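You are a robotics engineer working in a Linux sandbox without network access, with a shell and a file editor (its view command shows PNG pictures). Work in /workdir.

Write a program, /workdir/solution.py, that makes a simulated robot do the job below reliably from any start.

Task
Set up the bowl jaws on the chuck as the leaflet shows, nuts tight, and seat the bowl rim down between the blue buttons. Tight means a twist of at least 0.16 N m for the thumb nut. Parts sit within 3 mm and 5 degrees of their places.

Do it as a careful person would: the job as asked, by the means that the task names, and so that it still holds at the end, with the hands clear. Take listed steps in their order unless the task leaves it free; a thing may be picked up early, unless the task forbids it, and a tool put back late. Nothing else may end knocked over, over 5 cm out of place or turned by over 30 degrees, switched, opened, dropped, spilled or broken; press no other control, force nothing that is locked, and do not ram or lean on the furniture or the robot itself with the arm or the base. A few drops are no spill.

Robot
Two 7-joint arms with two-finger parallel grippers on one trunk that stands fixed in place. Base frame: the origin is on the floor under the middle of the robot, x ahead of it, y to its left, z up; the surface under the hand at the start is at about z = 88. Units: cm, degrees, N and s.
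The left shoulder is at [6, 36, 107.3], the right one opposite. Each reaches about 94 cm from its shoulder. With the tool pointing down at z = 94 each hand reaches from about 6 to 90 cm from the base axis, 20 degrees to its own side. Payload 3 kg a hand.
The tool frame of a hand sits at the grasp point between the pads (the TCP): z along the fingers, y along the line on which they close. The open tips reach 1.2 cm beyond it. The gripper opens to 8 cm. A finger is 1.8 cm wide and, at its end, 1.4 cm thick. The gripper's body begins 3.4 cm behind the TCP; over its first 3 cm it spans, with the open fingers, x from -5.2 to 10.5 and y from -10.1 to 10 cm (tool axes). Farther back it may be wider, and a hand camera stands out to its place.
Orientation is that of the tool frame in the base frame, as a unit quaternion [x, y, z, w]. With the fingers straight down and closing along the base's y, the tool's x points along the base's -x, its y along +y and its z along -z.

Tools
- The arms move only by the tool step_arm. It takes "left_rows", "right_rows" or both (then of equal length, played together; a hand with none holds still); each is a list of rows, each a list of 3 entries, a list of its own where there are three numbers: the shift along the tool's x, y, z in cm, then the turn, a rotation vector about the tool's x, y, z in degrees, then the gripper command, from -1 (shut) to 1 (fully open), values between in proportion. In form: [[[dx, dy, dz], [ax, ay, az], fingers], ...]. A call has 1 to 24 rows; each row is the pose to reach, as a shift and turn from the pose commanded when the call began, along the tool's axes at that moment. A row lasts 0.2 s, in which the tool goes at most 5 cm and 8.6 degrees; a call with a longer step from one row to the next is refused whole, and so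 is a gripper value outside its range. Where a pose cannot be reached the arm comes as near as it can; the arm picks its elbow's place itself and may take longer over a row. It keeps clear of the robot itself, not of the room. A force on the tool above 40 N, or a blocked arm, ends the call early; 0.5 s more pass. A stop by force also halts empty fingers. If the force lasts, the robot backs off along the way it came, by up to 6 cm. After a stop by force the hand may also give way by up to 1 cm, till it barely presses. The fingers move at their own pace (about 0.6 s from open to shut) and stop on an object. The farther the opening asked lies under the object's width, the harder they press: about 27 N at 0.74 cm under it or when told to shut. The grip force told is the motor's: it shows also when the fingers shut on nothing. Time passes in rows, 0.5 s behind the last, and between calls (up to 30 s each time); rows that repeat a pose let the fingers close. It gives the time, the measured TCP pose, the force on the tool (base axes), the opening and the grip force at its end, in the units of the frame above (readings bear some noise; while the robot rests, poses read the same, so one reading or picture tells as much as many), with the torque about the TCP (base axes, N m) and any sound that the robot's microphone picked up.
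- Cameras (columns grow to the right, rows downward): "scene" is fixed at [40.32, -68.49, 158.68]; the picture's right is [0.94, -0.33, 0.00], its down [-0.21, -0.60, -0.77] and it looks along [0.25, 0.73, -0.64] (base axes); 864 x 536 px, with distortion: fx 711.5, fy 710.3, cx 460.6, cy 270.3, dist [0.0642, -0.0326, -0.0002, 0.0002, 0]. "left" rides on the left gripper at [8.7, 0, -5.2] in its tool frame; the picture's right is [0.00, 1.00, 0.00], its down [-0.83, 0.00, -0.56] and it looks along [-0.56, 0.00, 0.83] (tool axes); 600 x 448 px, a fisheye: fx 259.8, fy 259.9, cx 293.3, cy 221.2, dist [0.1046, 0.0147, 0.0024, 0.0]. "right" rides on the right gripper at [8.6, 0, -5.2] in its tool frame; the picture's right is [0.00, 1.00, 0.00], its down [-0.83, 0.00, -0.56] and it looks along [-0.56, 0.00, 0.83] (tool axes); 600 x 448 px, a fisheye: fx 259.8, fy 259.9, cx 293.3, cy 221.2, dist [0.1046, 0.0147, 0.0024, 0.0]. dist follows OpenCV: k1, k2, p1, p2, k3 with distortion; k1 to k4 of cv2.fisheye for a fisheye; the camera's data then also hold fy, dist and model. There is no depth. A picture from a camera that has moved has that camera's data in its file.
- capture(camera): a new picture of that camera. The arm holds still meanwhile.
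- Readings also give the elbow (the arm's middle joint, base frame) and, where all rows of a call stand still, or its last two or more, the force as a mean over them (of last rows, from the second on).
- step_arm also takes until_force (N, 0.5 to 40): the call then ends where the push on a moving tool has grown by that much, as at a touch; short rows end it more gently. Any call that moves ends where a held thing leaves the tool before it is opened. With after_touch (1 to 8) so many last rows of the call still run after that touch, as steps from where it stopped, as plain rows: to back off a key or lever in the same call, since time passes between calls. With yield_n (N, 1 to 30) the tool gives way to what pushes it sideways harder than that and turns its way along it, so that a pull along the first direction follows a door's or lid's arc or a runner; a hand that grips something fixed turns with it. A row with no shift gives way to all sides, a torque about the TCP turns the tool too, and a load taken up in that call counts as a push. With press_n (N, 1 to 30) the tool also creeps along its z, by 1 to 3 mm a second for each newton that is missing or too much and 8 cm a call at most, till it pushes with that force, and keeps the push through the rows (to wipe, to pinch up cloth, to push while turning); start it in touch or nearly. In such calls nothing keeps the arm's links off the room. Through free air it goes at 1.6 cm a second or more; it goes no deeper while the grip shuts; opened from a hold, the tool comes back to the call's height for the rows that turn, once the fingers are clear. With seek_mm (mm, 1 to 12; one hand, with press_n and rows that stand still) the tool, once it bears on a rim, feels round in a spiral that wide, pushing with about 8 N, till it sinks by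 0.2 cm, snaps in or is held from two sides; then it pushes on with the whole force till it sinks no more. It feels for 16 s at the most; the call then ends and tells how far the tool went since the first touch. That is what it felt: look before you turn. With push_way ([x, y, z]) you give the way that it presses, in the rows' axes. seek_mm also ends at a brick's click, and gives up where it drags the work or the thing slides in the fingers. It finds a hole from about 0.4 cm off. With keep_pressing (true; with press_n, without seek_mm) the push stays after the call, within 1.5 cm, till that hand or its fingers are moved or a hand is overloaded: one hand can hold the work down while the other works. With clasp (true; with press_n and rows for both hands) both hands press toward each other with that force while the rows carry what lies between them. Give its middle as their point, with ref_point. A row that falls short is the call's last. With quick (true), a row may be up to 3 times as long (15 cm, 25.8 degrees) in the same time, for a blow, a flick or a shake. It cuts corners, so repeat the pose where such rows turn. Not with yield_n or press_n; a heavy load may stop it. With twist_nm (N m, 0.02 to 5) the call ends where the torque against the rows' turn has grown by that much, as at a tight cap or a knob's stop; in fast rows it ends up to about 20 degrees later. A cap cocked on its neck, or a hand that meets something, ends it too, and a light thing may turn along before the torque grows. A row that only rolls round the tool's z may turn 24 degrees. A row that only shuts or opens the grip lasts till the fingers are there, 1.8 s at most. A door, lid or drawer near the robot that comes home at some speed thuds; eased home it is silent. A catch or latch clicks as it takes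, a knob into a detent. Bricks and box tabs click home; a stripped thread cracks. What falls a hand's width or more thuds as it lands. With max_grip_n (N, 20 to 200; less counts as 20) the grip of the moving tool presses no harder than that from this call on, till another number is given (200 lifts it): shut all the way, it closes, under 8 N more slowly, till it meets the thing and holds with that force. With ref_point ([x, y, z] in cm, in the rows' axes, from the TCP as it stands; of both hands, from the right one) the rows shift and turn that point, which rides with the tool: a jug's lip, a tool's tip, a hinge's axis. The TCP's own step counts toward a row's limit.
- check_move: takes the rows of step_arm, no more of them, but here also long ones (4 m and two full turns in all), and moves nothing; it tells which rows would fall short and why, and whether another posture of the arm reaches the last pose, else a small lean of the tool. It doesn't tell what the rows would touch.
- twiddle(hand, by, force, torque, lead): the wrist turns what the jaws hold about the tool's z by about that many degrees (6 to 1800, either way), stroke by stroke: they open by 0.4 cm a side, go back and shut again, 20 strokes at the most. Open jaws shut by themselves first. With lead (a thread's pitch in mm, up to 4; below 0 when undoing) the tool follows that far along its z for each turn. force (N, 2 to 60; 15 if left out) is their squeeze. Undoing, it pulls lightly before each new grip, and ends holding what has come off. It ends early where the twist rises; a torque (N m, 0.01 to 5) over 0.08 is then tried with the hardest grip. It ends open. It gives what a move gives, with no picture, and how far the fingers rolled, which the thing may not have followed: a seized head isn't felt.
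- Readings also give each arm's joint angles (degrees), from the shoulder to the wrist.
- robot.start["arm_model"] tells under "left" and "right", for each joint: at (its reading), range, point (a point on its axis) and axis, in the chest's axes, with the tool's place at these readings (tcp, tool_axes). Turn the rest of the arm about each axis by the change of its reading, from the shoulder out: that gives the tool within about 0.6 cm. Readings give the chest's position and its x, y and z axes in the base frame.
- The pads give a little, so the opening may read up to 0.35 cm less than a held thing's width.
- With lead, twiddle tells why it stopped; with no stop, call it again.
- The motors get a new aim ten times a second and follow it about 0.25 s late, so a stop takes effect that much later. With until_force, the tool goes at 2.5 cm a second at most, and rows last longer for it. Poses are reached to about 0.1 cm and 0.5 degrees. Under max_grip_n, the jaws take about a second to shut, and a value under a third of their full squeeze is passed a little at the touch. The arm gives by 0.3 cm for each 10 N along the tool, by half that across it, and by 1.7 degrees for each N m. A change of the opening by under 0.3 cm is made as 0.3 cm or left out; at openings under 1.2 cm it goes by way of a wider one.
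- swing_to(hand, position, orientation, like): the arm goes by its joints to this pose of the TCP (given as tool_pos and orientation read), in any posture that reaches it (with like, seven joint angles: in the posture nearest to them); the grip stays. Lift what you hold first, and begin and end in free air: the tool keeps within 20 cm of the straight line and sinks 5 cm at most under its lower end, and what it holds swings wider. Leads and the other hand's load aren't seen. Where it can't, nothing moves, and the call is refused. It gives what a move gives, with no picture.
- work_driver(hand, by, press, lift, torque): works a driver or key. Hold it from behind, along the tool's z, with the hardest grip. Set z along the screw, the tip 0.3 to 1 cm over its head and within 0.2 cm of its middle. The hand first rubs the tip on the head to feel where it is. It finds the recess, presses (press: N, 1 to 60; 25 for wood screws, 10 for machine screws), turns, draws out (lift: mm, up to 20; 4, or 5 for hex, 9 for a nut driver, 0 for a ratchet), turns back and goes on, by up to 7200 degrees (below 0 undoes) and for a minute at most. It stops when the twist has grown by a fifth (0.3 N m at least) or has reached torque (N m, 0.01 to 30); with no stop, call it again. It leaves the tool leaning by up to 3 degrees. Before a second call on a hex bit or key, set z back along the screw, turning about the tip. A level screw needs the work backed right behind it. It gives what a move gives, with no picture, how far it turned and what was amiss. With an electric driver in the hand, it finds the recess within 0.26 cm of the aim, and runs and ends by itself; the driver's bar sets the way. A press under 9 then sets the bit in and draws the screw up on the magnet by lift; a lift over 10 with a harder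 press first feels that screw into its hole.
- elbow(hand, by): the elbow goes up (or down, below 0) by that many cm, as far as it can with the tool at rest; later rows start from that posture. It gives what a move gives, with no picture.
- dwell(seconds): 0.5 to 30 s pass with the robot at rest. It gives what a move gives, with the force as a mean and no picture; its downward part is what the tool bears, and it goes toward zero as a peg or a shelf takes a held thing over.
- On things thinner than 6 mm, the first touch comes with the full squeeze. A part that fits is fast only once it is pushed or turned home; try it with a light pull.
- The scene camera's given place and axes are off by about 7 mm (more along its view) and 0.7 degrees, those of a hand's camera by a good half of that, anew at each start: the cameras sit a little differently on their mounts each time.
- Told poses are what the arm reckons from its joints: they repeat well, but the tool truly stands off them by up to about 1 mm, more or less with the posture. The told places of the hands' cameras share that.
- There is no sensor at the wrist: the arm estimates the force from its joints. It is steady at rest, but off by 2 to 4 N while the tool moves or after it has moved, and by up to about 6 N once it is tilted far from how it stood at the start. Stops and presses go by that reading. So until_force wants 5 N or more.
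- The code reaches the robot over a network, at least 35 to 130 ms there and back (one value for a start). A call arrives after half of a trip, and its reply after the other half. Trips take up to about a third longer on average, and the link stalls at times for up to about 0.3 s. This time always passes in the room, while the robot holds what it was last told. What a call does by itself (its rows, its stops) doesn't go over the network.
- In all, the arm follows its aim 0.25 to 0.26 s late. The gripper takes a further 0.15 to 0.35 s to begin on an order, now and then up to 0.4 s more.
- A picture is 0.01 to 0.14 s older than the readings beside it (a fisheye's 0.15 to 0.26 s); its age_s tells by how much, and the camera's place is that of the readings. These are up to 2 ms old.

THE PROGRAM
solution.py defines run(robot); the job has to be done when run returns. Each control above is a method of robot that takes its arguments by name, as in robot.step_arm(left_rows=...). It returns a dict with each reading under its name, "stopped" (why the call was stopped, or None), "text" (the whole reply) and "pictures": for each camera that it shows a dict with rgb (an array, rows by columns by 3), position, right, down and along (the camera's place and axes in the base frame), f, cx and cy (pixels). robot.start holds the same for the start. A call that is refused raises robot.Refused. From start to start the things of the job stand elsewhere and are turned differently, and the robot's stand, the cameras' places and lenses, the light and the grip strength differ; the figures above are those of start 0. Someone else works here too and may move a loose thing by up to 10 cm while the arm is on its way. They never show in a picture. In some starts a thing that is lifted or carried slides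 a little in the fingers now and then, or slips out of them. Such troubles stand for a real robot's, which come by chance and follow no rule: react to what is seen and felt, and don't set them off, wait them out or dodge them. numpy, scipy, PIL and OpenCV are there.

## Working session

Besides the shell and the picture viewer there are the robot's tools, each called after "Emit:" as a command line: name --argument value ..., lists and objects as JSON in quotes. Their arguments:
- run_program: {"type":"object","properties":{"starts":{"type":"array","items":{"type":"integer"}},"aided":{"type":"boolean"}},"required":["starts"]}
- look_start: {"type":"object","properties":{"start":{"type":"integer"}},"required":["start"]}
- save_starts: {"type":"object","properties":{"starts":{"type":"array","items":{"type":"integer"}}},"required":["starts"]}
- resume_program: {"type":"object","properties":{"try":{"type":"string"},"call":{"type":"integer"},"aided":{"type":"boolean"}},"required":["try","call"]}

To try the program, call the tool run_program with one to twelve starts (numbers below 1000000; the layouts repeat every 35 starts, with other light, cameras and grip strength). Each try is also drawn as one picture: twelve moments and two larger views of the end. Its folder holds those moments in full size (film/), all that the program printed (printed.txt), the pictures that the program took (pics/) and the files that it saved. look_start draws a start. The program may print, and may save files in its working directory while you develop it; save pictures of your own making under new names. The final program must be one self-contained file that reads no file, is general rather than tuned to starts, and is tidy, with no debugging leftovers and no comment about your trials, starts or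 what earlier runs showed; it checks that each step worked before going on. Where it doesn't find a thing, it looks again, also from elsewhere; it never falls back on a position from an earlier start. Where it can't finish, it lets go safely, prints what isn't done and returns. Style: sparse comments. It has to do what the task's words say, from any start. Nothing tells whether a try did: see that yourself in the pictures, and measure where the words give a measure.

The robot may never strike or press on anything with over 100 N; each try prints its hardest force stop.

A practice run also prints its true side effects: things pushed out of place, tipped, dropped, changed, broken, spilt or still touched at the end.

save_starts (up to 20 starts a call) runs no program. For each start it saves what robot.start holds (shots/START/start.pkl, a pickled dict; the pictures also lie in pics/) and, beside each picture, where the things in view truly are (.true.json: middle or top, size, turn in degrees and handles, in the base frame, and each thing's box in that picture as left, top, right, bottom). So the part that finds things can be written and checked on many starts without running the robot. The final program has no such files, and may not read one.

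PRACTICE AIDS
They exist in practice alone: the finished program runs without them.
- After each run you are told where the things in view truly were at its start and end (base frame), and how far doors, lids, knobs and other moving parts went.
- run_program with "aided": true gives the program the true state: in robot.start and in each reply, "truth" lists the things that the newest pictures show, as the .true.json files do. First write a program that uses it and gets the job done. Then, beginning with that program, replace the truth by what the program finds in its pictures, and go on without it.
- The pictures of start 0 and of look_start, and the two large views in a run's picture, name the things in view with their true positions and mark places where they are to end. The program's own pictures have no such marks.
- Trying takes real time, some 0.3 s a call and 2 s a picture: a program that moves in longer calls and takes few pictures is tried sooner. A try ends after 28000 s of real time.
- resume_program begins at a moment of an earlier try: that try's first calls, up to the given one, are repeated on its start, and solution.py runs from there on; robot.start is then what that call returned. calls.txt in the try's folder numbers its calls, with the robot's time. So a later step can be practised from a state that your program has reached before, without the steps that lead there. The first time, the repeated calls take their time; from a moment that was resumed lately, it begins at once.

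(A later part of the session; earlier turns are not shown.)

```bash
cd /workdir && grep -n "^def \|^class \|^    def " src/*.py | awk -F: '{print $1":"$2":"$3}' | sed 's/src\///' | cut -c1-110
```

```text
a_shapes.py:29:class Mishap(Exception)
a_shapes.py:33:class GiveUp(Exception)
a_shapes.py:37:def turn(vector)
a_shapes.py:41:def spin_of(R)
a_shapes.py:45:def polar(r, angle, z=0.)
a_shapes.py:49:def bearing(v)
a_shapes.py:53:def wrap(angle)
a_shapes.py:57:def axes(pose)
a_shapes.py:62:def shifted(pose, by)
a_shapes.py:68:def circle(r, z, n, at=(0, 0, 0), span=(0, 360))
a_shapes.py:73:def prism(corners, low, high, step=.45)
a_shapes.py:84:def slab(corners, low, high, step=.6)
a_shapes.py:91:def turned(profile, step, at=(0, 0, 0))
a_shapes.py:99:def rectangle(x0, x1, half)
a_shapes.py:103:def fourfold(samples)
a_shapes.py:143:class Thing
a_shapes.py:144:    def __init__(self, kind, p, R=np.eye(3))
a_shapes.py:149:    def middle(self)
a_shapes.py:153:    def yaw(self)
a_shapes.py:157:    def lean(self)
a_shapes.py:161:    def lying(self)
a_shapes.py:165:    def cloud(self)
a_shapes.py:168:    def carry(self, points)
a_shapes.py:171:    def mapped(self, p, R)
a_shapes.py:176:    def held_by(self, p, R)
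a_shapes.py:179:    def nudged(self, shift, spin=(0, 0, 0))
a_shapes.py:184:def hand_boxes(width)
b_vision.py:5:class Eye
b_vision.py:8:    def __init__(self)
b_vision.py:12:class View
b_vision.py:13:    def __init__(self, picture, eye, tool, width)
b_vision.py:33:    def aim(self, mount, offset)
b_vision.py:37:    def project(self, points)
b_vision.py:43:    def rays(self, pixels)
b_vision.py:50:    def on_level(self, pixels, z)
b_vision.py:54:    def sees(self, points)
b_vision.py:57:    def plan(self, image, grid)
b_vision.py:62:    def mask(self, kind)
b_vision.py:75:    def contrast(self, kind, pixels, across, outline)
b_vision.py:87:def sample(image, pixels, how=cv2.INTER_LINEAR)
b_vision.py:91:def level_grid(low, high, z, step)
b_vision.py:96:def visible_edges(view, thing)
b_vision.py:119:def fit(views, thing, spread, frame=np.eye(3), rounds=10, tries=240)
c_find.py:3:def wood_colour(view)
c_find.py:9:def grain(view)
c_find.py:23:def calibrate(views)
c_find.py:35:    def misfit(mount)
c_find.py:51:def match_shape(views, kind, polygons, z, angles, low, high, border=1.4, step=.35)
c_find.py:77:def find_chuck(views)
c_find.py:85:def find_leaflet(views, chuck)
d_arm.py:5:def shoulder(side)
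d_arm.py:9:def easy_yaw(side, point, yaw)
d_arm.py:15:def reachable(side, poses, spare)
d_arm.py:39:def between(a, b, step, angle)
d_arm.py:48:class Arm
d_arm.py:49:    def __init__(self, robot, name)
d_arm.py:58:    def read(self, what)
d_arm.py:62:    def tool(self)
d_arm.py:65:    def resync(self, push=0)
d_arm.py:71:    def play(self, poses, opening=None, **options)
d_arm.py:93:    def send(self, shifts, spins, **options)
d_arm.py:99:    def winding(self)
d_arm.py:102:    def unwind(self)
d_arm.py:111:    def follow(self, path, step=4.5, opening=None, **options)
d_arm.py:118:    def rolled(self, at, to, pace=23.5)
d_arm.py:123:    def press(self, force, poses, **options)
d_arm.py:127:    def fingers(self, opening, **options)
d_arm.py:130:    def look(self)
d_arm.py:133:    def view(self, picture)
e_bench.py:13:def with_middle(kind, middle, R)
e_bench.py:17:def settled(thing)
e_bench.py:23:class Bench
e_bench.py:24:    def __init__(self, chuck, leaflet)
e_bench.py:28:    def things(self)
e_bench.py:31:    def known(self, kind)
e_bench.py:34:    def mounted(self, kind)
e_bench.py:37:    def failures(self, thing)
e_bench.py:40:    def from_chuck(self, point)
e_bench.py:43:    def line_free(self, eye, thing)
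e_bench.py:51:    def shows(self, view, thing, share=.5)
e_bench.py:54:    def refit(self, views, thing, shift, share=.5)
e_bench.py:63:    def postures(self, kind, view, pixel)
e_bench.py:76:    def identify(self, views, guesses)
e_bench.py:85:    def candidates(self, kind, views)
e_bench.py:107:    def discover(self, kind, views)
e_bench.py:122:    def take_stock(self)
e_bench.py:130:    def inland(self, *points)
e_bench.py:134:    def places(self, kind)
e_bench.py:150:    def vacant(self, kind)
f_plan.py:18:def opening_for(width)
f_plan.py:22:def lowest(R, low, high)
f_plan.py:28:class Room
f_plan.py:31:    def __init__(self, bench, side, clearance, skip=None)
f_plan.py:38:    def free(self, poses, opening, load=None)
f_plan.py:60:    def passable(self, path, opening, load=None)
f_plan.py:63:    def way_out(self, contact, rises, opening, load=None)
f_plan.py:85:    def crossing(self, a, b, opening, load=None)
f_plan.py:98:def fingertip_drop(tilt)
f_plan.py:102:def upright_tilt(load)
f_plan.py:107:def resting_tilt(load)
f_plan.py:113:def holds(thing, tilt)
f_plan.py:130:def taken(thing, p, R)
f_plan.py:136:def seat_pose(side, load, place, like)
f_plan.py:146:class Planner
f_plan.py:149:    def __init__(self, bench, clearance, thing=None)
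f_plan.py:153:    def options(self, thing, tilts=TILTS)
f_plan.py:165:    def grip(self, thing, side, pose, width)
f_plan.py:173:    def seat(self, side, load, place)
f_plan.py:189:    def direct(self, thing, places)
f_plan.py:208:    def lay_down(self, side, load, width, places, patience=200)
f_plan.py:235:    def relay(self, thing, places)
f_plan.py:247:    def graspable(self, thing)
f_plan.py:250:    def drag(self, thing)
f_plan.py:269:def pinches(thing, opening)
f_plan.py:286:def shuts_in(bench, place, thing)
f_plan.py:293:def plan(bench, kind)
g_job.py:16:class Job
g_job.py:17:    def __init__(self, robot)
g_job.py:24:    def feel(self, arm, stopped=None)
g_job.py:32:    def move(self, arm, path, step=1.6, **options)
g_job.py:35:    def lift(self, arm)
g_job.py:39:    def leave(self, arm)
g_job.py:45:    def travel(self, arm, goal, opening=None, alone=True)
g_job.py:64:    def enter(self, arm, way, opening=None)
g_job.py:69:    def picture_from(self, arm, spot, z, yaws)
g_job.py:80:    def outlook(self, arm, ahead, aside, z, yaw)
g_job.py:86:    def survey(self)
g_job.py:124:    def nearer(self)
g_job.py:127:    def search(self, kind)
g_job.py:136:    def confirm(self, thing)
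g_job.py:146:    def regard(self, arm)
g_job.py:160:    def sits(self, views, place, share=.8)
g_job.py:172:    def inspect(self, kind)
g_job.py:191:    def pick(self, arm, thing, grip)
g_job.py:217:    def release(self, arm, width)
g_job.py:223:    def lay_down(self, arm, width, back)
g_job.py:238:    def put_down(self, arm, width, back=False)
g_job.py:249:    def slide(self, arm, end, width)
g_job.py:254:    def mount(self, arm, place)
g_job.py:276:    def insert(self, arm, pose)
g_job.py:297:    def swivel(self, arm, angles, which)
g_job.py:305:    def turn_over(self, giver)
g_job.py:327:    def screw(self, nut)
g_job.py:374:    def fetch(self, kind)
g_job.py:400:    def missing(self)
g_job.py:404:    def assemble(self)
g_job.py:430:    def clear(self)
g_job.py:438:def run(robot)
```

```bash
cd /workdir && cat src/f_plan.py && sed -n 1,47p src/d_arm.py && cat dev/why.py
```

```text
# Planning: where a hand fits

TILTS = (0, 8, -8, 15, -15, 22, -22, 28, -28, 34, -32, -35, -38, 40, 45, 50, 55)
WIDTH = {'jaw': 2., 'nut': 2.16, 'button': 1.76, 'bowl': 5.}
SPAN = {'jaw': 4.8, 'nut': 2.16, 'button': 3., 'bowl': 5.}
TIP_LEVEL = {'jaw': 1.05, 'nut': .22, 'button': .35, 'bowl': 6.35}
ENTRY = {'jaw': 3.5, 'nut': .95, 'button': .7, 'bowl': 1.85}
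CAMERA = np.array([8.65, 0, -5.2])
STROKE, THREAD, PITCH = 290, .55, .1
CLEARANCES = (1.2, .6, .25, .05)

Grip = namedtuple('Grip', 'side pose width opening way')
Seat = namedtuple('Seat', 'pose way place')


def opening_for(width):
    return width + (1.1 if width < 3 else 1.6)


def lowest(R, low, high):
    """How far below the TCP the boxes reach."""
    side = -abs(R[2, 1]) * high[:, 1]
    return (np.minimum(low * R[2], high * R[2])[:, ::2].sum(1) + side).min()


class Room:
    """The free space round the bench's things, for one arm."""

    def __init__(self, bench, side, clearance, skip=None):
        self.bench, self.side, self.clearance = bench, side, clearance
        things = [t for t in bench.things() if t is not skip]
        self.cloud = np.vstack([t.cloud for t in things])
        self.top = max(t.cloud[:, 2].max() for t in things if t is not bench.leaflet)
        self.tree = cKDTree(self.cloud)

    def free(self, poses, opening, load=None):
        poses = np.atleast_2d(poses)
        fine, wrists = reachable(self.side, poses, .3 + .25 * self.clearance)
        if not fine.all() or wrists[:, 2].min() < TABLE + 8 or self.tree.query(wrists)[0].min() < 8:
            return False
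        boxes = hand_boxes(opening)
        margins = np.c_[[.08, .15] + [self.clearance] * (len(boxes) - 2)]
        low, high = boxes[:, 0] - margins, boxes[:, 1] + margins
        held, gap = load.cloud[::2] if load else None, min(.55, .3 + self.clearance)
        for pose, R in zip(poses, axes(poses)):
            bottom = pose[2] + lowest(R, low, high)
            points = (self.cloud[self.cloud[:, 2] > bottom] - pose[:3]) @ R
            points[:, 1] = abs(points[:, 1])
            points = points[((points > low.min(0)) & (points < high.max(0))).all(1)][:, None]
            if bottom < TABLE or ((points > low) & (points < high)).all(2).any():
                return False
            if load:
                points = held @ R.T + pose[:3]
                if points[:, 2].min() < TABLE + .2 or self.tree.query(points, distance_upper_bound=2)[0].min() < gap:
                    return False
        return True

    def passable(self, path, opening, load=None):
        return self.free(np.vstack([between(a, b, 1., 5) for a, b in zip(path, path[1:])])[::-1], opening, load)

    def way_out(self, contact, rises, opening, load=None):
        """Poses that lead from a contact straight up to a hover and on to the travelling height."""
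        if not self.free(contact, opening):
            return None
        R = axes(contact)
        boxes = hand_boxes(opening)
        depth = min(lowest(R, boxes[:, 0], boxes[:, 1]), (load.cloud @ R[2]).min() if load else 0)
        outward = polar(1, bearing(contact[:3] - self.bench.chuck.p))
        homeward, backward = polar(1, bearing(shoulder(self.side) - contact[:3])), polar(1, bearing(-R[:, 2]))
        moves = [0 * UP, 3 * homeward, 9 * homeward, 4 * outward, 8 * outward,
                 -5 * R[:, 2], 6 * backward, 11 * backward]
        for rise in rises:
            hover = shifted(contact, rise * UP)
            if not self.passable([contact, hover], opening):
                continue
            for move in moves if rise >= 2 else moves[-3:]:
                aside = shifted(hover, move)
                gate = shifted(aside, UP * max(0., self.top + 2 - depth - aside[2]))
                if self.passable([hover, aside, gate], opening, load):
                    return [hover, aside, gate]
        return None

    def crossing(self, a, b, opening, load=None):
        """Poses from a to b above the work, or by way of the free air before the robot."""
        inward = polar(1, bearing(shoulder(self.side) - (a + b)[:3] / 2))
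        routes = []
        for lift in (0 * UP, 3 * UP + 4 * inward, 7 * UP + 10 * inward):
            routes += [[shifted((a + b) / 2, lift)], [shifted(a, lift), shifted(b, lift)]]
        routes.append([np.r_[(q[:2] + shoulder(self.side)[:2] * .4) / 1.4, 114, q[3], 0, q[5]] for q in (a, b)])
        first, last = routes[-1]
        routes.append([np.r_[first[:3], a[3:]], first, last, np.r_[last[:3], b[3:]]])
        routes.append([shifted(a, 5 * UP), *routes[-1], shifted(b, 5 * UP)])
        return next(([*via, b] for via in routes if self.passable([a, *via, b], opening, load)), None)


def fingertip_drop(tilt):
    return 1.2 * abs(np.cos(np.radians(tilt))) + .9 * abs(np.sin(np.radians(tilt)))


def upright_tilt(load):
    """The hand's tilt at which the held thing stands upright."""
    return np.degrees(np.arctan2(load.R[0, 2], -load.R[2, 2]))


def resting_tilt(load):
    """The hand's tilt at which the held thing can be laid on the table."""
    tilt = upright_tilt(load) + 90 * (load.kind == 'button')
    return (tilt + 45) % 180 - 45 if load.kind in ('nut', 'button') else tilt


def holds(thing, tilt):
    """Ways to take the thing with that tilt, as (TCP, yaw, width, cost)."""
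    width, drop = WIDTH[thing.kind], fingertip_drop(tilt) * UP
    if thing.kind == 'jaw':
        return [(thing.carry(polar(x, 0, TIP_LEVEL['jaw'])) + drop, thing.yaw + yaw + flip, width, cost)
                for x, yaw, width, cost in ((STUD_R, 0, width, 0), (3.4, 90, 4.14, 25)) for flip in (0, 180)]
    if thing.lying:
        along = fingertip_drop(90 - abs(tilt)) - .5 if thing.kind == 'button' else 0
        point = thing.middle + along * thing.R[:, 2] + drop - UP * (width / 2 - .22)
        return [(point, thing.yaw + flip, width, 0) for flip in (0, 180)]
    point = thing.middle + drop + UP * (TIP_LEVEL[thing.kind] - MIDDLE[thing.kind][2])
    shorts = (0, .5 * np.sign(tilt)) if abs(tilt) > 25 else (0,)
    asides = (0, 2.3, -2.3) if abs(tilt) > 20 and thing.kind == 'nut' else (0,)
    return [(point + polar(short, yaw) + polar(aside, yaw + 90), yaw, width, 40 * abs(short) + 15 * abs(aside))
            for short, aside, yaw in itertools.product(shorts, asides, range(0, 360, 10))]


def taken(thing, p, R):
    """The thing in the tool frame once the fingers have drawn it to their middle."""
    load = thing.held_by(p, R)
    return load if thing.kind == 'jaw' else load.nudged([0, -load.middle[1], 0])


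def seat_pose(side, load, place, like):
    """The hand pose that puts the held thing in its place, with the yaw of another pose if that is free."""
    angles = like[3:] if load.kind == 'nut' else np.array([like[3], upright_tilt(load), 0])
    if load.kind == 'jaw':
        yaw = angles[0] + place.yaw - bearing(axes(np.r_[0, 0, 0, angles]) @ load.R[:, 0])
        angles[0] = easy_yaw(side, place.middle, yaw)
    middle = place.middle + UP * THREAD * (load.kind == 'nut')
    return np.r_[middle - axes(np.r_[0, 0, 0, angles]) @ load.middle, angles]


class Planner:
    """Chooses how to take one thing and where the hand then puts it."""

    def __init__(self, bench, clearance, thing=None):
        self.bench, self.clearance, self.seats, self.onward = bench, clearance, {}, {}
        self.rooms = {side: Room(bench, side, clearance, thing) for side in (1, -1)}

    def options(self, thing, tilts=TILTS):
        """Hand poses on the thing that are within reach, the easiest first, as (side, pose, width)."""
        found, doubt = [], 12 * self.bench.failures(thing)
        for side, tilt in itertools.product((1, -1), tilts):
            ways = holds(thing, tilt)
            poses = np.array([[*point, easy_yaw(side, point, yaw), tilt, 0] for point, yaw, _, _ in ways])
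            for pose, fine, (_, _, width, cost) in zip(poses, reachable(side, poses, .3)[0], ways):
                cost += abs(tilt) + abs(pose[3] - bearing(pose[:3] - shoulder(side)) + 20 * side) / 30
                cost += norm(self.bench.chuck.p - shoulder(side)) / 4 + rng.uniform(0, doubt)
                found += [(cost, side, pose, width)] * bool(fine)
        return [option[1:] for option in sorted(found, key=lambda option: option[0])]

    def grip(self, thing, side, pose, width):
        R, load = axes(pose), taken(thing, pose[:3], axes(pose))
        opening = opening_for(width) + 2 * norm(load.p - thing.held_by(pose[:3], R).p)
        way = self.rooms[side].way_out(pose, (3.2, 2.2, 4.5, 1.35), opening, load)
        if way and (self.clearance < 1 or self.bench.line_free(way[0][:3] + R @ CAMERA, thing)):
            return Grip(side, pose, width, opening, way)
        return None

    def seat(self, side, load, place):
        room, opening, tilt = self.rooms[side], opening_for(WIDTH[load.kind]), upright_tilt(load)
        heading = bearing(place.middle - shoulder(side))
        if load.kind == 'nut':
            likes = [(heading, -lean, 45 * side - STROKE / 2) for lean in range(7)] * bool(abs(tilt) < 7)
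        elif load.kind == 'jaw':
            likes = [(heading, 0, 0)] * bool(abs(load.R[1, 0]) < .5)
        else:
            likes = [(heading + side * a, 0, 0) for a in sorted(range(-195, 106, 15), key=lambda a: abs(a + 20))]
        for like in likes:
            pose = seat_pose(side, load, place, np.r_[0, 0, 0, like])
            way = room.way_out(pose, [max(2, ENTRY[load.kind] + .9)], opening, load)
            if way and (load.kind != 'nut' or room.passable([pose, pose + [0, 0, 0, 0, 0, STROKE]], opening)):
                return Seat(pose, way, place)
        return None

    def direct(self, thing, places):
        """A grip from which the thing can go straight to one of the places, and that place."""
        if thing.lean > (135 if thing.kind == 'button' else 45):
            return None
        options = self.options(thing, (0,) if thing.kind == 'nut' else TILTS)
        options = [option for option in options if option[2] == WIDTH[thing.kind]]
        blocked = set()
        for place, (i, (side, pose, width)) in itertools.product(places, enumerate(options)):
            load = taken(thing, pose[:3], axes(pose))
            key = id(place), side, round(upright_tilt(load)), round(load.R[0, 0]) * (thing.kind == 'jaw')
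            if i not in blocked and self.seats.get(key, True):
                self.seats[key] = self.seats.get(key) or self.seat(side, load, place)
                if self.seats[key]:
                    grip = self.grip(thing, side, pose, width)
                    if grip:
                        return grip, place
                    blocked.add(i)
        return None

    def lay_down(self, side, load, width, places, patience=200):
        """A free spot on the table from which the held thing can be taken to one of the places, if any."""
        room, wanted, limit = self.rooms[side], resting_tilt(load), min(200, len(self.onward) + patience)
        tilt = np.clip(wanted, -38, 45)
        stands = abs(tilt - wanted) <= 5
        spots = level_grid(self.bench.chuck.p - 50, self.bench.chuck.p + 50, TABLE, 4).reshape(-1, 3)
        spots = [s for s in spots if self.bench.inland(s) > 0 and self.bench.from_chuck(s) > 16]
        nearer = min((shoulder(1), shoulder(-1)), key=lambda s: norm(s - self.bench.chuck.p))
        spots.sort(key=lambda s: max(norm(s - shoulder(side)), norm(s - nearer), 66)
                   - min(room.tree.query(s)[0], 9) - 1.2 * min(self.bench.inland(s), 7))
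        for spot, a in itertools.product(spots, sorted(range(-195, 106, 30), key=abs)):
            pose = np.array([0, 0, 0, bearing(spot - shoulder(side)) + side * a, tilt, 0])
            R = axes(pose)
            pose[:3] = spot - R @ load.middle
            pose[2] = TABLE + max(-(load.cloud @ R[2]).min(), fingertip_drop(tilt) + .12)
            laid = load.mapped(pose[:3], R)
            key = *spot, round(laid.yaw / 20) * (load.kind in ('jaw', 'button'))
            if (not self.onward.get(key, len(self.onward) < limit) or not reachable(side, pose, .3)[0][0]
                    or self.bench.inland(*laid.cloud[::7]) < 0 or room.tree.query(laid.cloud)[0].min() < 2.5):
                continue
            way = room.way_out(pose, [3.2], opening_for(width), load)
            if way and key not in self.onward:
                self.onward[key] = not stands or not places or bool(self.direct(settled(laid), places))
            if way and self.onward[key]:
                return Seat(pose, way, laid if stands else None)
        return None

    def relay(self, thing, places):
        """A grip from which the thing can be laid down in a handier place or posture."""
        tried = set()
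        for side, pose, width in self.options(thing):
            key = side, pose[4], width
            grip = key not in tried and self.grip(thing, side, pose, width)
            if grip:
                if self.lay_down(side, taken(thing, pose[:3], axes(pose)), width, places, 40):
                    return grip, None
                tried.add(key)
        return None

    def graspable(self, thing):
        return any(self.grip(thing, *option) for option in self.options(thing)[:120])

    def drag(self, thing):
        """A rough pinch by which a thing that cannot be taken is slid to where it can, and that slide's end."""
        opening, roomy, better = SPAN[thing.kind] + 1.2, Planner(self.bench, CLEARANCES[1], thing), {}
        for side, pose in pinches(thing, opening):
            room = self.rooms[side]
            way = room.way_out(pose, (3.2, 2.2), opening)
            for far, aside in itertools.product((5, 8, 12), (0, 30, -30, 60, -60, 90, -90)) if way else ():
                shift, key = polar(far, bearing(shoulder(side) - thing.p) + aside), (side, far, aside)
                if key not in better:
                    trail = np.vstack([thing.cloud + k * shift for k in np.linspace(.15, 1, 9)])
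                    better[key] = (room.tree.query(trail)[0].min() > .8 and self.bench.inland(thing.middle + shift) > 0
                                   and roomy.graspable(thing.nudged(shift)))
                end = shifted(pose, shift + .1 * UP)
                out = better[key] and room.passable([pose, end], opening) and room.way_out(end, (3.2, 2.2), opening)
                if out:
                    return Grip(side, pose, None, opening, way), Seat(end, out, None)
        return None


def pinches(thing, opening):
    """Hand poses within reach that pinch the thing anyhow, the plainest first, as (side, pose)."""
    centre, found = thing.carry(polar(3.4, 0)) if thing.kind == 'jaw' else thing.middle, []
    level = thing.cloud[:, 2].min() + {'jaw': 1.05, 'bowl': 6.35}.get(thing.kind, .14)
    fingers = hand_boxes(opening)[:1]
    for side in (1, -1):
        poses = np.array([[*centre, easy_yaw(side, centre, yaw), tilt, roll] for tilt, yaw, roll in itertools.product(
            TILTS, range(0, 360, 10), (0, 8, -8, 16, -16, 24, -24))])
        for pose, R in zip(poses, axes(poses)):
            pose[:3] -= .7 * R[:, 2]
            pose[2] = level - lowest(R, fingers[:, 0], fingers[:, 1])
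        slants = abs(axes(poses)[:, 2, 1])
        found += [(abs(pose[4]) + 200 * slant, side, pose) for pose, slant, fine
                  in zip(poses, slants, reachable(side, poses, .3)[0]) if fine and slant * opening < .6]
    return [option[1:] for option in sorted(found, key=lambda option: option[0])]


def shuts_in(bench, place, thing):
    """Whether a jaw in that place would leave the hand no room to take a loose one."""
    later = copy.copy(bench)
    later.fitted, later.loose = bench.fitted + [place], [t for t in bench.loose if t.kind != 'jaw']
    return not Planner(later, CLEARANCES[1]).graspable(thing)


def plan(bench, kind):
    """The next thing, its grip and its goal: its place, None if it is laid down first, or the end of a slide."""
    things = [t for t in bench.loose if t.kind == kind]
    things.sort(key=lambda t: (bench.failures(t), not t.lying,
                               -bench.from_chuck(t.p) if kind == 'button' else t.middle[0]))
    vacant, (wide, fair, tight, _) = bench.vacant(kind), CLEARANCES
    victims = [[t for t in things if kind == 'jaw' and shuts_in(bench, place, t)] for place in vacant]
    things.sort(key=lambda t: not any(t in shut for shut in victims))
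    for choosy, (clearance, how) in itertools.product((True, False)[not any(victims):], (
            (wide, 'direct'), (fair, 'direct'), (wide, 'relay'), (fair, 'relay'), (tight, 'direct'), (tight, 'relay'))):
        for thing in things:
            places = [place for place, shut in zip(vacant, victims) if not choosy or set(shut) <= {thing}]
            if places and (how == 'direct' or clearance == tight or kind != 'button' or thing.lean > 45):
                found = getattr(Planner(bench, clearance, thing), how)(thing, places)
                if found:
                    return thing, *found
    for clearance, thing in itertools.product((fair, tight), things):
        found = thing.cloud[:, 2].min() < TABLE + .3 and (kind != 'button' or thing.lying)
        found = found and Planner(bench, clearance, thing).drag(thing)
        if found:
            return thing, *found
    return None


# Arms

def shoulder(side):
    return np.array([6, 36 * side, 107.3])


def easy_yaw(side, point, yaw):
    """The same direction, counted so that it lies in the wrist's range at that point."""
    middle = bearing(point[:3] - shoulder(side)) - 45 * side
    return middle + wrap(yaw - middle)


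def reachable(side, poses, spare):
    """Whether the arm, elbow up, takes each pose with so much reach to spare; and its wrist's place."""
    poses = np.atleast_2d(poses)
    R = axes(poses)
    z = R[:, :, 2]
    flange = poses[:, :3] - 20.7 * z - shoulder(side)
    forearm = flange / norm(flange, axis=1, keepdims=True)
    for _ in range(6):
        out = forearm - (forearm * z).sum(1, keepdims=True) * z
        out /= norm(out, axis=1, keepdims=True) + 1e-9
        wrist = flange - 8.8 * out
        far, heading = norm(wrist, axis=1), np.arctan2(wrist[:, 1], wrist[:, 0])
        bend = np.arccos(np.clip((39.28 ** 2 + far ** 2 - 32.66 ** 2) / (2 * 39.28 * far), -1, 1))
        pitch = np.arcsin(wrist[:, 2] / far) - bend - np.radians(12.1)
        forearm = np.c_[np.cos(pitch) * np.cos(heading), np.cos(pitch) * np.sin(heading), np.sin(pitch)]
    j6 = np.degrees(np.arccos((forearm * z).sum(1) * .999999))
    j5 = np.degrees(np.arccos((np.cross(out, z) * np.c_[-np.sin(heading), np.cos(heading), 0 * far]).sum(1) * .999999))
    rough = poses[:, 3] - poses[:, 5] - np.degrees(heading)
    exact = np.degrees(np.arctan2((R[:, :, 1] * -out).sum(1), (R[:, :, 0] * -out).sum(1)))
    j7 = side * (rough + wrap(exact - rough))
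    fine = (far < 71.94 - spare) & (far > 26) & (j6 > 16) & (j6 < 168) & (j5 < 125) & (j7 > -201) & (j7 < 111)
    return fine, wrist + shoulder(side)


def between(a, b, step, angle):
    """Poses from a (left out) to b, at most so far apart."""
    d = np.array(b, float) - a
    R = axes(a + d * np.linspace(0, 1, 49)[:, None])
    spin = 48 * norm(spin_of(R[:-1].transpose(0, 2, 1) @ R[1:]), axis=1).max()
    n = max(1, int(np.ceil(max(norm(d[:3]) / step, spin / angle) - 1e-6)))
    return a + d * np.arange(1, n + 1)[:, None] / n


import sys; sys.path.insert(0,'/workdir/dev')
from kit import *
from layouts import *
from collections import Counter
def why(B,t,side,pose,op):
    fine,w=reachable(side,pose,.375)
    if not fine[0]: return 'reach'
    out=[]
    if w[0,2]<TABLE+8: out.append('wristlow')
    R=axes(pose)
    for o in B.things():
        if o is t: continue
        if norm(o.cloud-w[0],axis=1).min()<8: out.append('wrist:'+o.kind)
        P=(o.cloud-pose[:3])@R; P[:,1]=abs(P[:,1])
        for i,(a,b) in enumerate(hand_boxes(op)):
            m=[.08,.15,.25][min(i,2)]
            if ((P>np.array(a)-m)&(P<np.array(b)+m)).all(1).any(): out.append(f'{i}:{o.kind}')
    for i,(a,b) in enumerate(hand_boxes(op)):
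        m=[.08,.15,.25][min(i,2)]
        if pose[2]+lowest(R,np.array([a])-m,np.array([b])+m)<TABLE: out.append(f'{i}:table')
    return ','.join(sorted(set(out)))
def report(B,kind,n=14):
  for t in B.loose:
    if t.kind!=kind: continue
    print(show(t),'chuck',B.chuck.p[:2],'leaf',B.leaflet.p[:2].round(),'others',[(o.kind[:2],o.p[:2].round().tolist()) for o in B.loose if o is not t and norm(o.p-t.p)<16]); P=Planner(B,.25,t); L=[]
    for side,pose,width in P.options(t):
        r=why(B,t,side,pose,opening_for(width)) or ('OK' if P.grip(t,side,pose,width) else 'noway')
        L.append((r.count(',')+(r not in('OK','noway')),f"{'LR'[side<0]}{pose[3]:.0f}/{pose[4]:.0f}={r}"))
    print('  ',len(L),' '.join(x for _,x in sorted(L,key=lambda x:x[0])[:n]))
if __name__=='__main__':
  for a in sys.argv[1:]:
    B,kind=pickle.load(open(f'/workdir/tmp/fail{a}.pkl','rb')); print(a); report(B,kind)
def bench_of(d):
    D=pickle.load(open(f'/workdir/runs/{d}/bench.pkl','rb'))
    def T(v):
        t=Thing(v['kind'],v['p'],v['R']); vars(t).update(v); return t
    B=Bench(T(D['chuck']),T(D['leaflet'])); B.rack=D['rack'] and T(D['rack']); B.loose=[T(v) for v in D['loose']]; B.fitted=[T(v) for v in D['fitted']]; B.tried=D['tried']; B.ground=D['ground']; return B
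```

```bash
cd /workdir && cat src/g_job.py
```

```text
# The job

PUSH = {'jaw': 9, 'nut': 8, 'button': 9, 'bowl': 10}
HELD_NUT = Thing('nut', (0, 0, 1.42), turn([0, 180, 0]))
# The fit's freedom (shift, tip, spin) and the limits (aside, above, lean) for a thing in its place.
SITTING = {'jaw': (.05, 1, 1.5, .3, .28, 2.5), 'nut': (.03, 0, 0, .3, .16, 1),
           'button': (.05, 1.5, 0, .4, .28, 9), 'bowl': (.15, 1.5, 0, .3, .28, 3)}
OUTLOOKS = [(-3, 30, 110, 0), (-3, 30, 97, 0), (-3, 30, 97, -130), (-3, 30, 110, -130),
            (-2, 2, 106, -100), (-2, 2, 106, 40)]
LOOKOUTS = [(-8, 14, 110, -20), (-8, 14, 110, -150), (-3, 36, 110, -130), (-3, 36, 110, 30), (-3, 36, 110, 95),
            (-18, 2, 102, 0), (6, 24, 102, -110), (6, 24, 102, 80)]


class Job:
    def __init__(self, robot):
        self.robot, self.bench = robot, None
        self.arms = {1: Arm(robot, 'left'), -1: Arm(robot, 'right')}
        self.active = self.arms[1]

    # Moving

    def feel(self, arm, stopped=None):
        """Ends the step if the held thing is gone or the arm was stopped."""
        if arm.load and arm.read('width') < WIDTH[arm.load.kind] - .7:
            kind, arm.load = arm.load.kind, None
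            raise Mishap(f'a {kind} slipped out of the fingers')
        if stopped:
            raise Mishap(stopped)

    def move(self, arm, path, step=1.6, **options):
        self.feel(arm, arm.follow(path, step, **options))

    def lift(self, arm):
        if arm.way and arm.way[0][2] > arm.pose[2]:
            self.move(arm, [np.r_[arm.pose[:2], arm.way[0][2], arm.pose[3:]]], .8)

    def leave(self, arm):
        if arm.way:
            self.lift(arm)
            self.move(arm, [pose for pose in arm.way if pose[2] > arm.pose[2] - .5])
            arm.way = None

    def travel(self, arm, goal, opening=None, alone=True):
        other = self.arms[-arm.side]
        if alone and goal is not arm.home and norm(other.pose - other.home) > 3:
            self.travel(other, other.home)
        if goal is not arm.home and arm.winding > (70 if arm.load else 35):
            self.travel(arm, arm.home)
        self.leave(arm)
        self.active, opening = arm, arm.opening if opening is None else opening
        for clearance in CLEARANCES:
            path = Room(self.bench, arm.side, clearance).crossing(arm.pose, goal, opening, arm.load)
            if path:
                self.move(arm, path, 4, opening=opening)
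                if goal is arm.home and arm.winding > 12:
                    arm.unwind()
                return
        away = np.r_[(2 * arm.pose[:2] + arm.home[:2]) / 3, max(114, arm.pose[2]), arm.pose[3:]]
        self.move(arm, [shifted(arm.pose, 3 * UP), away], until_force=15)
        raise Mishap('no free way for the arm')

    def enter(self, arm, way, opening=None):
        self.travel(arm, way[2], opening)
        arm.way = way
        self.move(arm, way[1::-1])

    def picture_from(self, arm, spot, z, yaws):
        home = shoulder(arm.side)[:2]
        spot = home + (spot - home) * min(1, 74 / norm(spot - home))
        room = Room(self.bench, arm.side, CLEARANCES[0])
        for rise, yaw in itertools.product(range(12), yaws):
            pose = np.r_[spot, z + rise, easy_yaw(arm.side, np.r_[spot, z], yaw), 0, 0]
            if room.free(pose, 8):
                self.travel(arm, pose, 8)
                return [arm.look()]
        return []

    def outlook(self, arm, ahead, aside, z, yaw):
        """A picture from a spot that is given from the chuck, toward the arm's own side."""
        return self.picture_from(arm, self.bench.chuck.p[:2] + [ahead, aside * arm.side], z, [yaw * arm.side])

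    # Looking

    def survey(self):
        views = {side: [arm.view(self.robot.start['pictures'][arm.name])] for side, arm in self.arms.items()}
        for side, arm in self.arms.items():
            arm.eye.wood = wood_colour(views[side][0])
        chuck = find_chuck(views[1] + views[-1])
        for side, arm in self.arms.items():
            if chuck.score < GOOD['chuck']:
                self.move(arm, [[55, 18 * side, 118, -30 * side, 0, 0]], 4)
                chuck = find_chuck([arm.look()])
                self.move(arm, [arm.home], 4)
        if chuck.score < GOOD['chuck']:
            raise GiveUp('the chuck was not found')
        self.bench = bench = Bench(chuck, find_leaflet(views[1] + views[-1], chuck))
        chucks = {}
        for side in (-1, 1):
            for spots in (OUTLOOKS, LOOKOUTS[:4]):
                views[side] += [view for spot in spots for view in self.outlook(self.arms[side], *spot)]
                matches = calibrate(views[side])
                LOG('calibration', side, matches, self.arms[side].eye.mount.round(2))  # dev
                if matches > 40:
                    break
            near = sorted(views[side], key=lambda v: norm(v.p - chuck.p))
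            near = [v for v in near if v.sees(chuck.cloud).mean() > .7][:3]
            chucks[side] = fit(near, fit(near, chuck, (.8, .8, 0, 0, 0, 2)), (.1, .1, 0, 0, 0, .5))
            LOG('  ', SHOW(chucks[side]))  # dev
        bench.chuck = chucks[self.nearer().side]
        for side, arm in self.arms.items():
            arm.eye.offset = np.clip(bench.chuck.p - chucks[side].p, -.15, .15)
            arm.resync()
            for view in views[side]:
                view.aim(arm.eye.mount, arm.eye.offset)
        bench.leaflet = find_leaflet(views[1][:2] + views[-1][:2], bench.chuck)
        LOG(SHOW(bench.leaflet))  # dev
        for kind in ('bowl', 'jaw', 'button', 'nut'):
            if not bench.discover(kind, views[1] + views[-1]) and not self.search(kind):
                print(f'Not every {kind} is in sight.')
        bench.take_stock()

    def nearer(self):
        return min(self.arms.values(), key=lambda arm: norm(shoulder(arm.side) - self.bench.chuck.p))

    def search(self, kind):
        """Looks from one spot after another till no thing of that kind is missing."""
        first = self.active
        self.leave(first)
        if self.bench.discover(kind, [first.look()]) or self.inspect(kind):
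            return True
        return any(self.bench.discover(kind, self.outlook(arm, *spot)) for spots in (LOOKOUTS[:3], LOOKOUTS[3:])
                   for arm in (first, self.arms[-first.side]) for spot in spots)

    def confirm(self, thing):
        """Seen from one side only, a small thing's posture is in doubt: looks from the other side too."""
        rays = [(view.p - thing.middle) / norm(view.p - thing.middle) for view in thing.views]
        if rays and min(a @ b for a in rays for b in rays) > .93:
            arm = min(self.arms.values(), key=lambda a: norm(shoulder(a.side) - thing.p) - 8 * (a is self.active))
            views = self.picture_from(arm, thing.middle[:2], thing.middle[2] + 12,
                                      bearing(rays[0]) + np.array([0, 45, -45, 90, -90]))
            self.bench.loose.remove(thing)
            self.bench.discover(thing.kind, thing.views + views)

    def regard(self, arm):
        """Measures how far the held thing has slid down or turned between the fingers."""
        view = arm.look()
        arm.resync()
        p, R = arm.tool
        held, frame = arm.load.mapped(p, R), R @ turn([0, -arm.origin.pose[4], 0])
        swing = 0 if held.kind == 'button' else 14  # a button's outline does not show its tilt
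        near = fit([view], held, (.02, .03, .12, 0, swing / 10, .5), frame)
        far = fit([view], held, (.15 if held.kind == 'bowl' else .03, .03, .5, 0, swing, .5), frame, 14)
        seen = far if far.score > near.score + .06 else near
        LOG('  in hand', (seen.held_by(p, R).middle - arm.load.middle).round(2), 'tilt', round(wrap(upright_tilt(seen.held_by(p, R)) - upright_tilt(arm.load)), 1), round(near.score, 2), round(far.score, 2))  # dev
        if seen.score > .8 * GOOD[seen.kind]:
            arm.load = taken(seen, p, R)

    def sits(self, views, place, share=.8):
        """Whether the views show a thing in that place; None if they cannot show it."""
        views = [v for v in views if self.bench.shows(v, place)]
        if not views:
            return None
        play, tip, spin, aside, above, lean = SITTING[place.kind]
        seen = fit(views, place, (play, play, .2, tip, tip, spin))
        off = seen.middle - place.middle
        LOG('  sits', SHOW(seen), off.round(2))  # dev
        return bool(seen.score > share * GOOD[place.kind] and norm(off[:2]) < aside and -.6 < off[2] < above
                    and seen.lean < lean)

    def inspect(self, kind):
        """Notes from two sides which places of that kind are truly filled; True if no thing is missing."""
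        bench = self.bench
        views = [view for spot in OUTLOOKS[-2:] for view in self.outlook(self.nearer(), *spot)]
        if kind == 'nut':
            jaws = [fit(views, jaw, (.04, .04, 0, 0, 0, 1.2)) for jaw in bench.mounted('jaw')]
            bench.fitted = jaws + bench.mounted('nut')
            LOG('jaws', [SHOW(j) for j in jaws])  # dev
        for thing in bench.mounted(kind) + bench.mounted('button') * (kind == 'bowl'):
            if self.sits(views, thing) is False:
                bench.fitted.remove(thing)
        for place in bench.vacant(kind):
            rises = (0, THREAD) if kind == 'nut' else (0,)
            if len(bench.known(kind)) < COUNT[kind] and any(self.sits(views, place.nudged(h * UP), 1) for h in rises):
                bench.fitted.append(place)
        return bench.discover(kind, views)

    # Handling

    def pick(self, arm, thing, grip):
        bench, pose = self.bench, grip.pose
        bench.tried.append(thing.middle)
        self.enter(arm, grip.way, grip.opening)
        view = arm.look()
        arm.resync()
        if bench.shows(view, thing, .25):
            seen = bench.refit([view], thing, .3, .25)
            LOG('  before grip', SHOW(seen), (seen.p - thing.p).round(2))  # dev
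            if seen.score < GOOD[thing.kind] or norm(seen.middle - thing.middle) > .7:
                bench.loose.remove(thing)
                bench.discover(thing.kind, [view])
                raise Mishap(f'a {thing.kind} is not where it was')
            spin = spin_of(seen.R @ thing.R.T)[2]
            pose = np.r_[seen.p + turn(spin * UP) @ (pose[:3] - thing.p), pose[3] + spin, pose[4:]]
            thing.p, thing.R = seen.p, seen.R
        self.move(arm, [np.r_[pose[:2], arm.pose[2], pose[3:]], pose], .5, until_force=12)
        arm.fingers(0)
        bench.loose.remove(thing)
        if not grip.width:
            return
        if abs(arm.read('width') + .12 - grip.width) > .35:
            arm.fingers(grip.opening)
            raise Mishap(f'the fingers missed a {thing.kind}')
        arm.load, arm.origin = taken(thing, *arm.tool), Seat(pose, grip.way, thing)

    def release(self, arm, width):
        arm.load = None
        arm.follow([arm.pose])
        arm.fingers(opening_for(width))
        arm.resync()

    def lay_down(self, arm, width, back):
        """Sets the held thing on the table, or back where it came from."""
        self.lift(arm)
        self.regard(arm)
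        seats = (Planner(self.bench, clearance).lay_down(arm.side, arm.load, width, places)
                 for places in (self.bench.vacant(arm.load.kind), []) for clearance in CLEARANCES)
        seat = arm.origin if back else next(filter(None, seats), arm.origin)
        self.enter(arm, seat.way)
        if not arm.follow([shifted(seat.pose, .6 * UP)], .5, until_force=10):
            arm.follow([shifted(seat.pose, -.05 * UP)], .2, until_force=7)
        self.feel(arm)
        if seat.place:
            self.bench.loose.append(seat.place if seat is arm.origin else settled(arm.load.mapped(*arm.tool)))
        self.release(arm, width)

    def put_down(self, arm, width, back=False):
        """Frees the hand; as a last resort the thing is lowered onto whatever lies beneath it."""
        for _ in range(4):
            if arm.load:
                with contextlib.suppress(Mishap):
                    self.lay_down(arm, width, back)
        if arm.load:
            depth, arm.way = arm.load.mapped(*arm.tool).cloud[:, 2].min() - TABLE, [arm.pose]
            arm.follow([shifted(arm.pose, -depth * UP)], .5, until_force=7)
            self.release(arm, width)

    def slide(self, arm, end, width):
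        if not arm.follow([end.pose], .5, until_force=18):
            arm.way = end.way
        self.release(arm, width)

    def mount(self, arm, place):
        """Puts the held thing in its place; if it will not go in, it stays in the hand."""
        kind = place.kind
        for _ in range(4):
            seats = (Planner(self.bench, clearance).seat(arm.side, arm.load, where)
                     for where in [place] + self.bench.vacant(kind) for clearance in CLEARANCES)
            seat = next(filter(None, seats), None)
            if not seat:
                return
            self.enter(arm, seat.way)
            self.regard(arm)
            place, pose = seat.place, seat_pose(arm.side, arm.load, seat.place, seat.pose)
            if norm(pose[:3] - seat.pose[:3]) < .8 and abs(pose - seat.pose)[3:].max() < 6 and self.insert(arm, pose):
                break
        else:
            return
        self.release(arm, WIDTH[kind])
        self.lift(arm)
        if kind != 'nut' and self.sits([arm.look()], place) is False:
            raise Mishap(f'a {kind} did not stay in its place')
        self.bench.fitted.append(place)

    def insert(self, arm, pose):
        kind = arm.load.kind
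        above = shifted(pose, (ENTRY[kind] + .3) * UP)
        self.move(arm, [np.r_[above[:2], arm.pose[2], above[3:]], above], .5, until_force=12)
        for attempt in range(3):
            if attempt == 1:
                arm.press(PUSH[kind], [arm.pose] * 8, seek_mm=4)
            else:
                arm.press(PUSH[kind], [arm.pose] * int(7 + 3.2 * ENTRY[kind]))
            self.feel(arm)
            if kind == 'nut':
                self.swivel(arm, np.arange(24) * 7.5, 5)
            elif kind != 'button' and .25 < arm.pose[2] - pose[2] < 2.5:
                self.swivel(arm, 5 * np.sin(np.arange(1, 25) * np.pi / 8), 3)
            LOG('  depth', round(arm.pose[2] - pose[2], 2))  # dev
            if arm.pose[2] - pose[2] < .25:
                return True
            if kind == 'nut':
                self.swivel(arm, np.arange(24) * -7.5, 5)
        return False

    def swivel(self, arm, angles, which):
        """Presses the held thing down while the yaw (3) or roll (5) turns it about its own middle."""
        middle = arm.load.mapped(*arm.tool).middle
        poses = arm.pose + np.outer(angles, np.arange(6) == which)
        poses[:, :3] = middle - axes(poses) @ arm.load.middle
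        arm.press(PUSH[arm.load.kind], poses)
        self.feel(arm)

    def turn_over(self, giver):
        """Passes the held nut to the other hand, which takes it from its other face and lays it down."""
        taker, width, meeting = self.arms[-giver.side], WIDTH['nut'], np.array([self.bench.chuck.p[0] - 9, 0, 114])
        try:
            self.lift(giver)
            self.regard(giver)
            for arm, load, opening in ((giver, giver.load, None), (taker, HELD_NUT, opening_for(width))):
                angles = (90 * arm.side, 90, 45 + 45 * arm.side)
                pose = np.r_[meeting - axes(np.r_[0, 0, 0, angles]) @ load.middle, angles]
                self.travel(arm, shifted(pose, [0, 8 * arm.side, 0]), opening, alone=arm is giver)
                arm.way = [arm.pose]
                self.move(arm, [pose], .5, until_force=10)
            taker.fingers(0)
            if abs(taker.read('width') - width) < .35:
                taker.load, taker.origin = HELD_NUT, giver.origin
            self.release(giver if taker.load else taker, width)
        finally:
            holder = taker if taker.load else giver
            self.leave(self.arms[-holder.side])
            self.leave(holder)
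            self.put_down(holder, width)

    def screw(self, nut):
        """Runs a nut that is on its stud down in long strokes, then tightens it."""
        width = WIDTH['nut']
        seats = ((arm, Planner(self.bench, clearance, nut).seat(arm.side, HELD_NUT, nut))
                 for arm in (self.active, self.arms[-self.active.side]) for clearance in CLEARANCES)
        arm, seat = next(((arm, seat) for arm, seat in seats if seat), (None, None))
        if not seat:
            raise GiveUp('a nut cannot be turned')
        start, floor = seat.pose, BOSS + 1.58 + 3 * np.sin(np.radians(-seat.pose[4]))
        self.enter(arm, seat.way, opening_for(width))
        self.move(arm, [start], .5, until_force=12)
        stiff = 0
        for stroke in range(20):
            at, seated = np.r_[start[:2], max(start[2] - nut.turns * PITCH, floor)], nut.turns > THREAD / PITCH + .7
            first, sweep, pace, twist = (STROKE / 2, 60, 2.8, .22) if seated else (0, STROKE, 23.5, .45)
            poses = arm.rolled(at, start[5] + first)
            self.feel(arm, arm.play(poses))
            arm.resync()
            if norm(arm.pose[:3] - at) > .08:
                self.move(arm, poses[-1:])
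            arm.fingers(0)
            if abs(arm.read('width') - width + .1) > .3:
                self.release(arm, width)
                self.bench.fitted.remove(nut)
                raise Mishap('a nut is not on its stud')
            stopped = arm.play(arm.rolled(at - .08 * UP, start[5] + first + sweep, pace), twist_nm=twist)
            LOG('  stroke', stroke, round(arm.pose[5] - start[5]), arm.read('moment')[2], arm.read('width'), bool(stopped))  # dev
            nut.turns += (arm.pose[5] - start[5] - first) / 360
            if stroke == 0 and not arm.follow([shifted(arm.pose, .7 * UP)], .1, until_force=7):
                self.bench.fitted.remove(nut)
                arm.load, arm.origin = HELD_NUT, Seat(start, seat.way, None)
                self.turn_over(arm)
                raise Mishap('a nut came off at a light pull and was turned over')
            self.release(arm, width)
            LOG('   free', arm.read('moment')[2])  # dev
            if stopped and 'torque' not in stopped:
                raise Mishap(stopped)
            stiff = stiff + 1 if stopped else 0
            if stiff == 3:
                self.lift(arm)
                nut.tight = self.sits([arm.look()], nut) is not False
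                break
        if not nut.tight:
            raise Mishap('a nut does not run down its stud')

    # The steps

    def fetch(self, kind):
        bench = self.bench
        for _ in range(2):
            if len(bench.known(kind)) < COUNT[kind] and self.search(kind) and not bench.vacant(kind):
                return
            for thing in [t for t in bench.loose if t.kind == kind and kind in ATTITUDES]:
                self.confirm(thing)
            found = plan(bench, kind)
            if found:
                break
            DUMP(bench)  # dev
            bench.loose = [t for t in bench.loose if t.kind != kind]
        else:
            raise GiveUp(f'no further {kind} is in sight and within reach')
        thing, grip, place = found
        LOG('FETCH', SHOW(thing), grip.side, grip.pose.round(1), 'to', place and (place.middle if grip.width else place.pose).round(2))  # dev
        arm = self.arms[grip.side]
        try:
            self.pick(arm, thing, grip)
            if not grip.width:
                self.slide(arm, place, SPAN[kind])
            elif place:
                self.mount(arm, place)
        finally:
            self.put_down(arm, grip.width, back=kind == 'button' and place is not None)

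    def missing(self):
        fitted = [t.kind for t in (self.bench.fitted if self.bench else []) if t.kind != 'nut' or t.tight]
        return {kind: COUNT[kind] - fitted.count(kind) for kind in COUNT}

    def assemble(self):
        checked, setbacks = set(), 0
        for _ in range(70):
            kind = next((k for k, n in self.missing().items() if n or k not in checked), None)
            if not kind:
                return
            slack = [nut for nut in self.bench.mounted('nut') if not nut.tight]
            try:
                if not self.missing()[kind]:
                    self.inspect(kind)
                    checked.add(kind)
                    continue
                checked.discard(kind)
                if slack:
                    self.screw(slack[0])
                else:
                    self.fetch(kind)
                setbacks = 0
            except Mishap as mishap:
                print(f'Trying again: {mishap}.'[:110])
                LOG('MISHAP', mishap)  # dev
                setbacks += 1
                if setbacks > 6:
                    break
        raise GiveUp('too many tries')

    def clear(self):
        for arm in (self.active, self.arms[-self.active.side]):
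            for _ in range(3):
                with contextlib.suppress(Mishap, self.robot.Refused):
                    self.travel(arm, arm.home)
                    break


def run(robot):
    job = Job(robot)
    try:
        job.survey()
        job.assemble()
        print('Jaws, nuts, buttons and bowl are in place.')
    except (GiveUp, Mishap, robot.Refused) as reason:
        print(f'Stopped: {reason}. Not fitted:', ', '.join(f'{n} x {k}' for k, n in job.missing().items() if n))
    if job.bench:
        job.clear()
```

```bash
cd /workdir && sed -n 1,28p src/a_shapes.py && sed -n 107,142p src/a_shapes.py && sed -n 184,193p src/a_shapes.py
```

```text
"""Fits four jaws, four thumb nuts, eight buttons and the bowl to the chuck, in the leaflet's order.

Lengths are in cm and angles in degrees. A hand pose is (x, y, z, yaw, tilt, roll): at yaw 0 the
camera is on the robot's side, and a positive tilt leans the fingers toward the camera.
"""
import contextlib
import copy
import itertools
from collections import namedtuple

import cv2
import numpy as np
from scipy.optimize import least_squares
from scipy.spatial import cKDTree
from scipy.spatial.transform import Rotation

TABLE = 88.0
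RACK = TABLE + 1.5
SLIDE = TABLE + 8.9
PLATE = SLIDE + 0.8
BOSS = SLIDE + 2.0
STUD_R, HOLE_R, JAW_R = 4.3, 8.6, 11.4
COUNT = {'jaw': 4, 'nut': 4, 'button': 8, 'bowl': 1}
UP = np.array([0., 0., 1.])
norm = np.linalg.norm
rng = np.random.default_rng(0)


SECTOR = [(1.2, -.92)] + [polar(JAW_R, a)[:2] for a in np.linspace(-44, 44, 19)] + [(1.2, .92)]
RUNNER = prism(rectangle(1.2, 7.5, 1.1), 7.82, 8.74)
PROFILE = {
    'nut': [(1.0, 0), (1.08, .08), (1.08, 1.1), (1.0, 1.18)],
    'button': [(.79, 0), (.87, .08), (.87, 1.44), (.61, 1.83)],
    'bowl': [(7.6, 0), (7.66, .6), (7.62, 1.5), (7.42, 2.5), (7.03, 3.5), (6.23, 4.5), (5.15, 5.3), (3.9, 5.85)],
}
FOOT = [(2.5, 6.15), (2.5, 7.2), (0, 7.2)]
PEG = [(0, -.7), (.3, -.7), (.3, 0)]
RINGS = {kind: np.vstack([circle(r, z, 36)[:, :3] for r, z in p]) for kind, p in PROFILE.items()}
EDGES = {
    'jaw': np.vstack([prism(SECTOR, 0, .8), prism(rectangle(1.32, 5.46, 1.), .8, 2., .3)]
                     + [circle(.32, 2., 10, (x, 0, 0)) for x in (2.1, STUD_R)]
                     + [circle(.36, .77, 10, polar(r, a)) for r in (6.8, HOLE_R, 10.4) for a in (-22.5, 22.5)]),
    'chuck': fourfold(np.vstack([RUNNER[(RUNNER[:, 2] > 8.5) | (RUNNER[:, 0] > 5.7)],
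                                 circle(5.55, 8.55, 10, span=(18, 72))])),
    'nut': circle(.32, 1.15, 10),
    'button': np.zeros((0, 9)),
    'bowl': circle(2.48, 7.15, 48),
    'leaflet': np.array([[0, y, 0, 0, 1, 0, *UP] for y in range(-20, 21)]
                        + [[.5 * z, y, z, .5, 0, 1, *UP] for z in range(1, 26) for y in (-21, 21)]),
}
CLOUD = {
    'jaw': np.vstack([slab(SECTOR, 0, .8), slab(rectangle(1.3, 5.5, 1.), 1.4, 2.)]),
    'chuck': np.vstack([turned([(6.2, 0), (6.2, 1), (5.6, 1), (5.6, 8.7), (0, 8.7)], 1.), fourfold(np.vstack([
        slab(rectangle(1.2, 7.5, 1.1), 8., 8.9), turned([(.3, 8.9), (.3, 12.4)], .5, (STUD_R, 0, 0)),
        turned([(.3, 8.9), (.2, 10.4)], .5, (2.1, 0, 0))]))]),
    'nut': turned(PROFILE['nut'] + [(0, 1.2)], .5),
    'button': turned(PEG + PROFILE['button'] + [(0, 1.85)], .5),
    'bowl': turned(PROFILE['bowl'] + FOOT, .8),
    'rack': slab(rectangle(-4.6, 4.6, 9.5), .5, 1.5),
    'leaflet': np.array([[.5 * z, y, z] for z in np.arange(0, 29, 1.2) for y in np.linspace(-21.1, 21.1, 36)]),
}
MIDDLE = {'jaw': (STUD_R, 0, 1.4), 'nut': (0, 0, .6), 'button': (0, 0, .92), 'bowl': (0, 0, 3.6)}


def hand_boxes(width):
    """The hand as boxes in the tool frame, mirrored in y: fingers, body, side block, camera and wrist."""
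    y = width / 2
    return np.array([
        [(-.9, y, -1), (.9, y + 1.4, 1.2)], [(-1.05, y + .2, -3.6), (1.05, y + 2.6, -.9)],
        [(-2.05, -1, -5.2), (2.05, 10.3, -3.6)], [(-2.55, -1, -7.5), (2.55, 10.3, -5.2)],
        [(-3.15, -1, -15), (3.15, 10.3, -7.5)], [(-5.2, -1, -8.7), (-2.5, 1.6, -4.7)],
        [(8.6, -1, -5.8), (9.75, 1.3, -5.2)], [(7.8, -1, -6.4), (10.2, 1.3, -5.8)],
        [(7.1, -1, -8.9), (10.75, 1.3, -6.4)], [(5, -1, -9.4), (8, .5, -7.6)], [(2.5, -1, -10.3), (5.2, .5, -8.5)],
        [(-4.6, -1, -30), (4.6, 4.6, -10.7)]])
```

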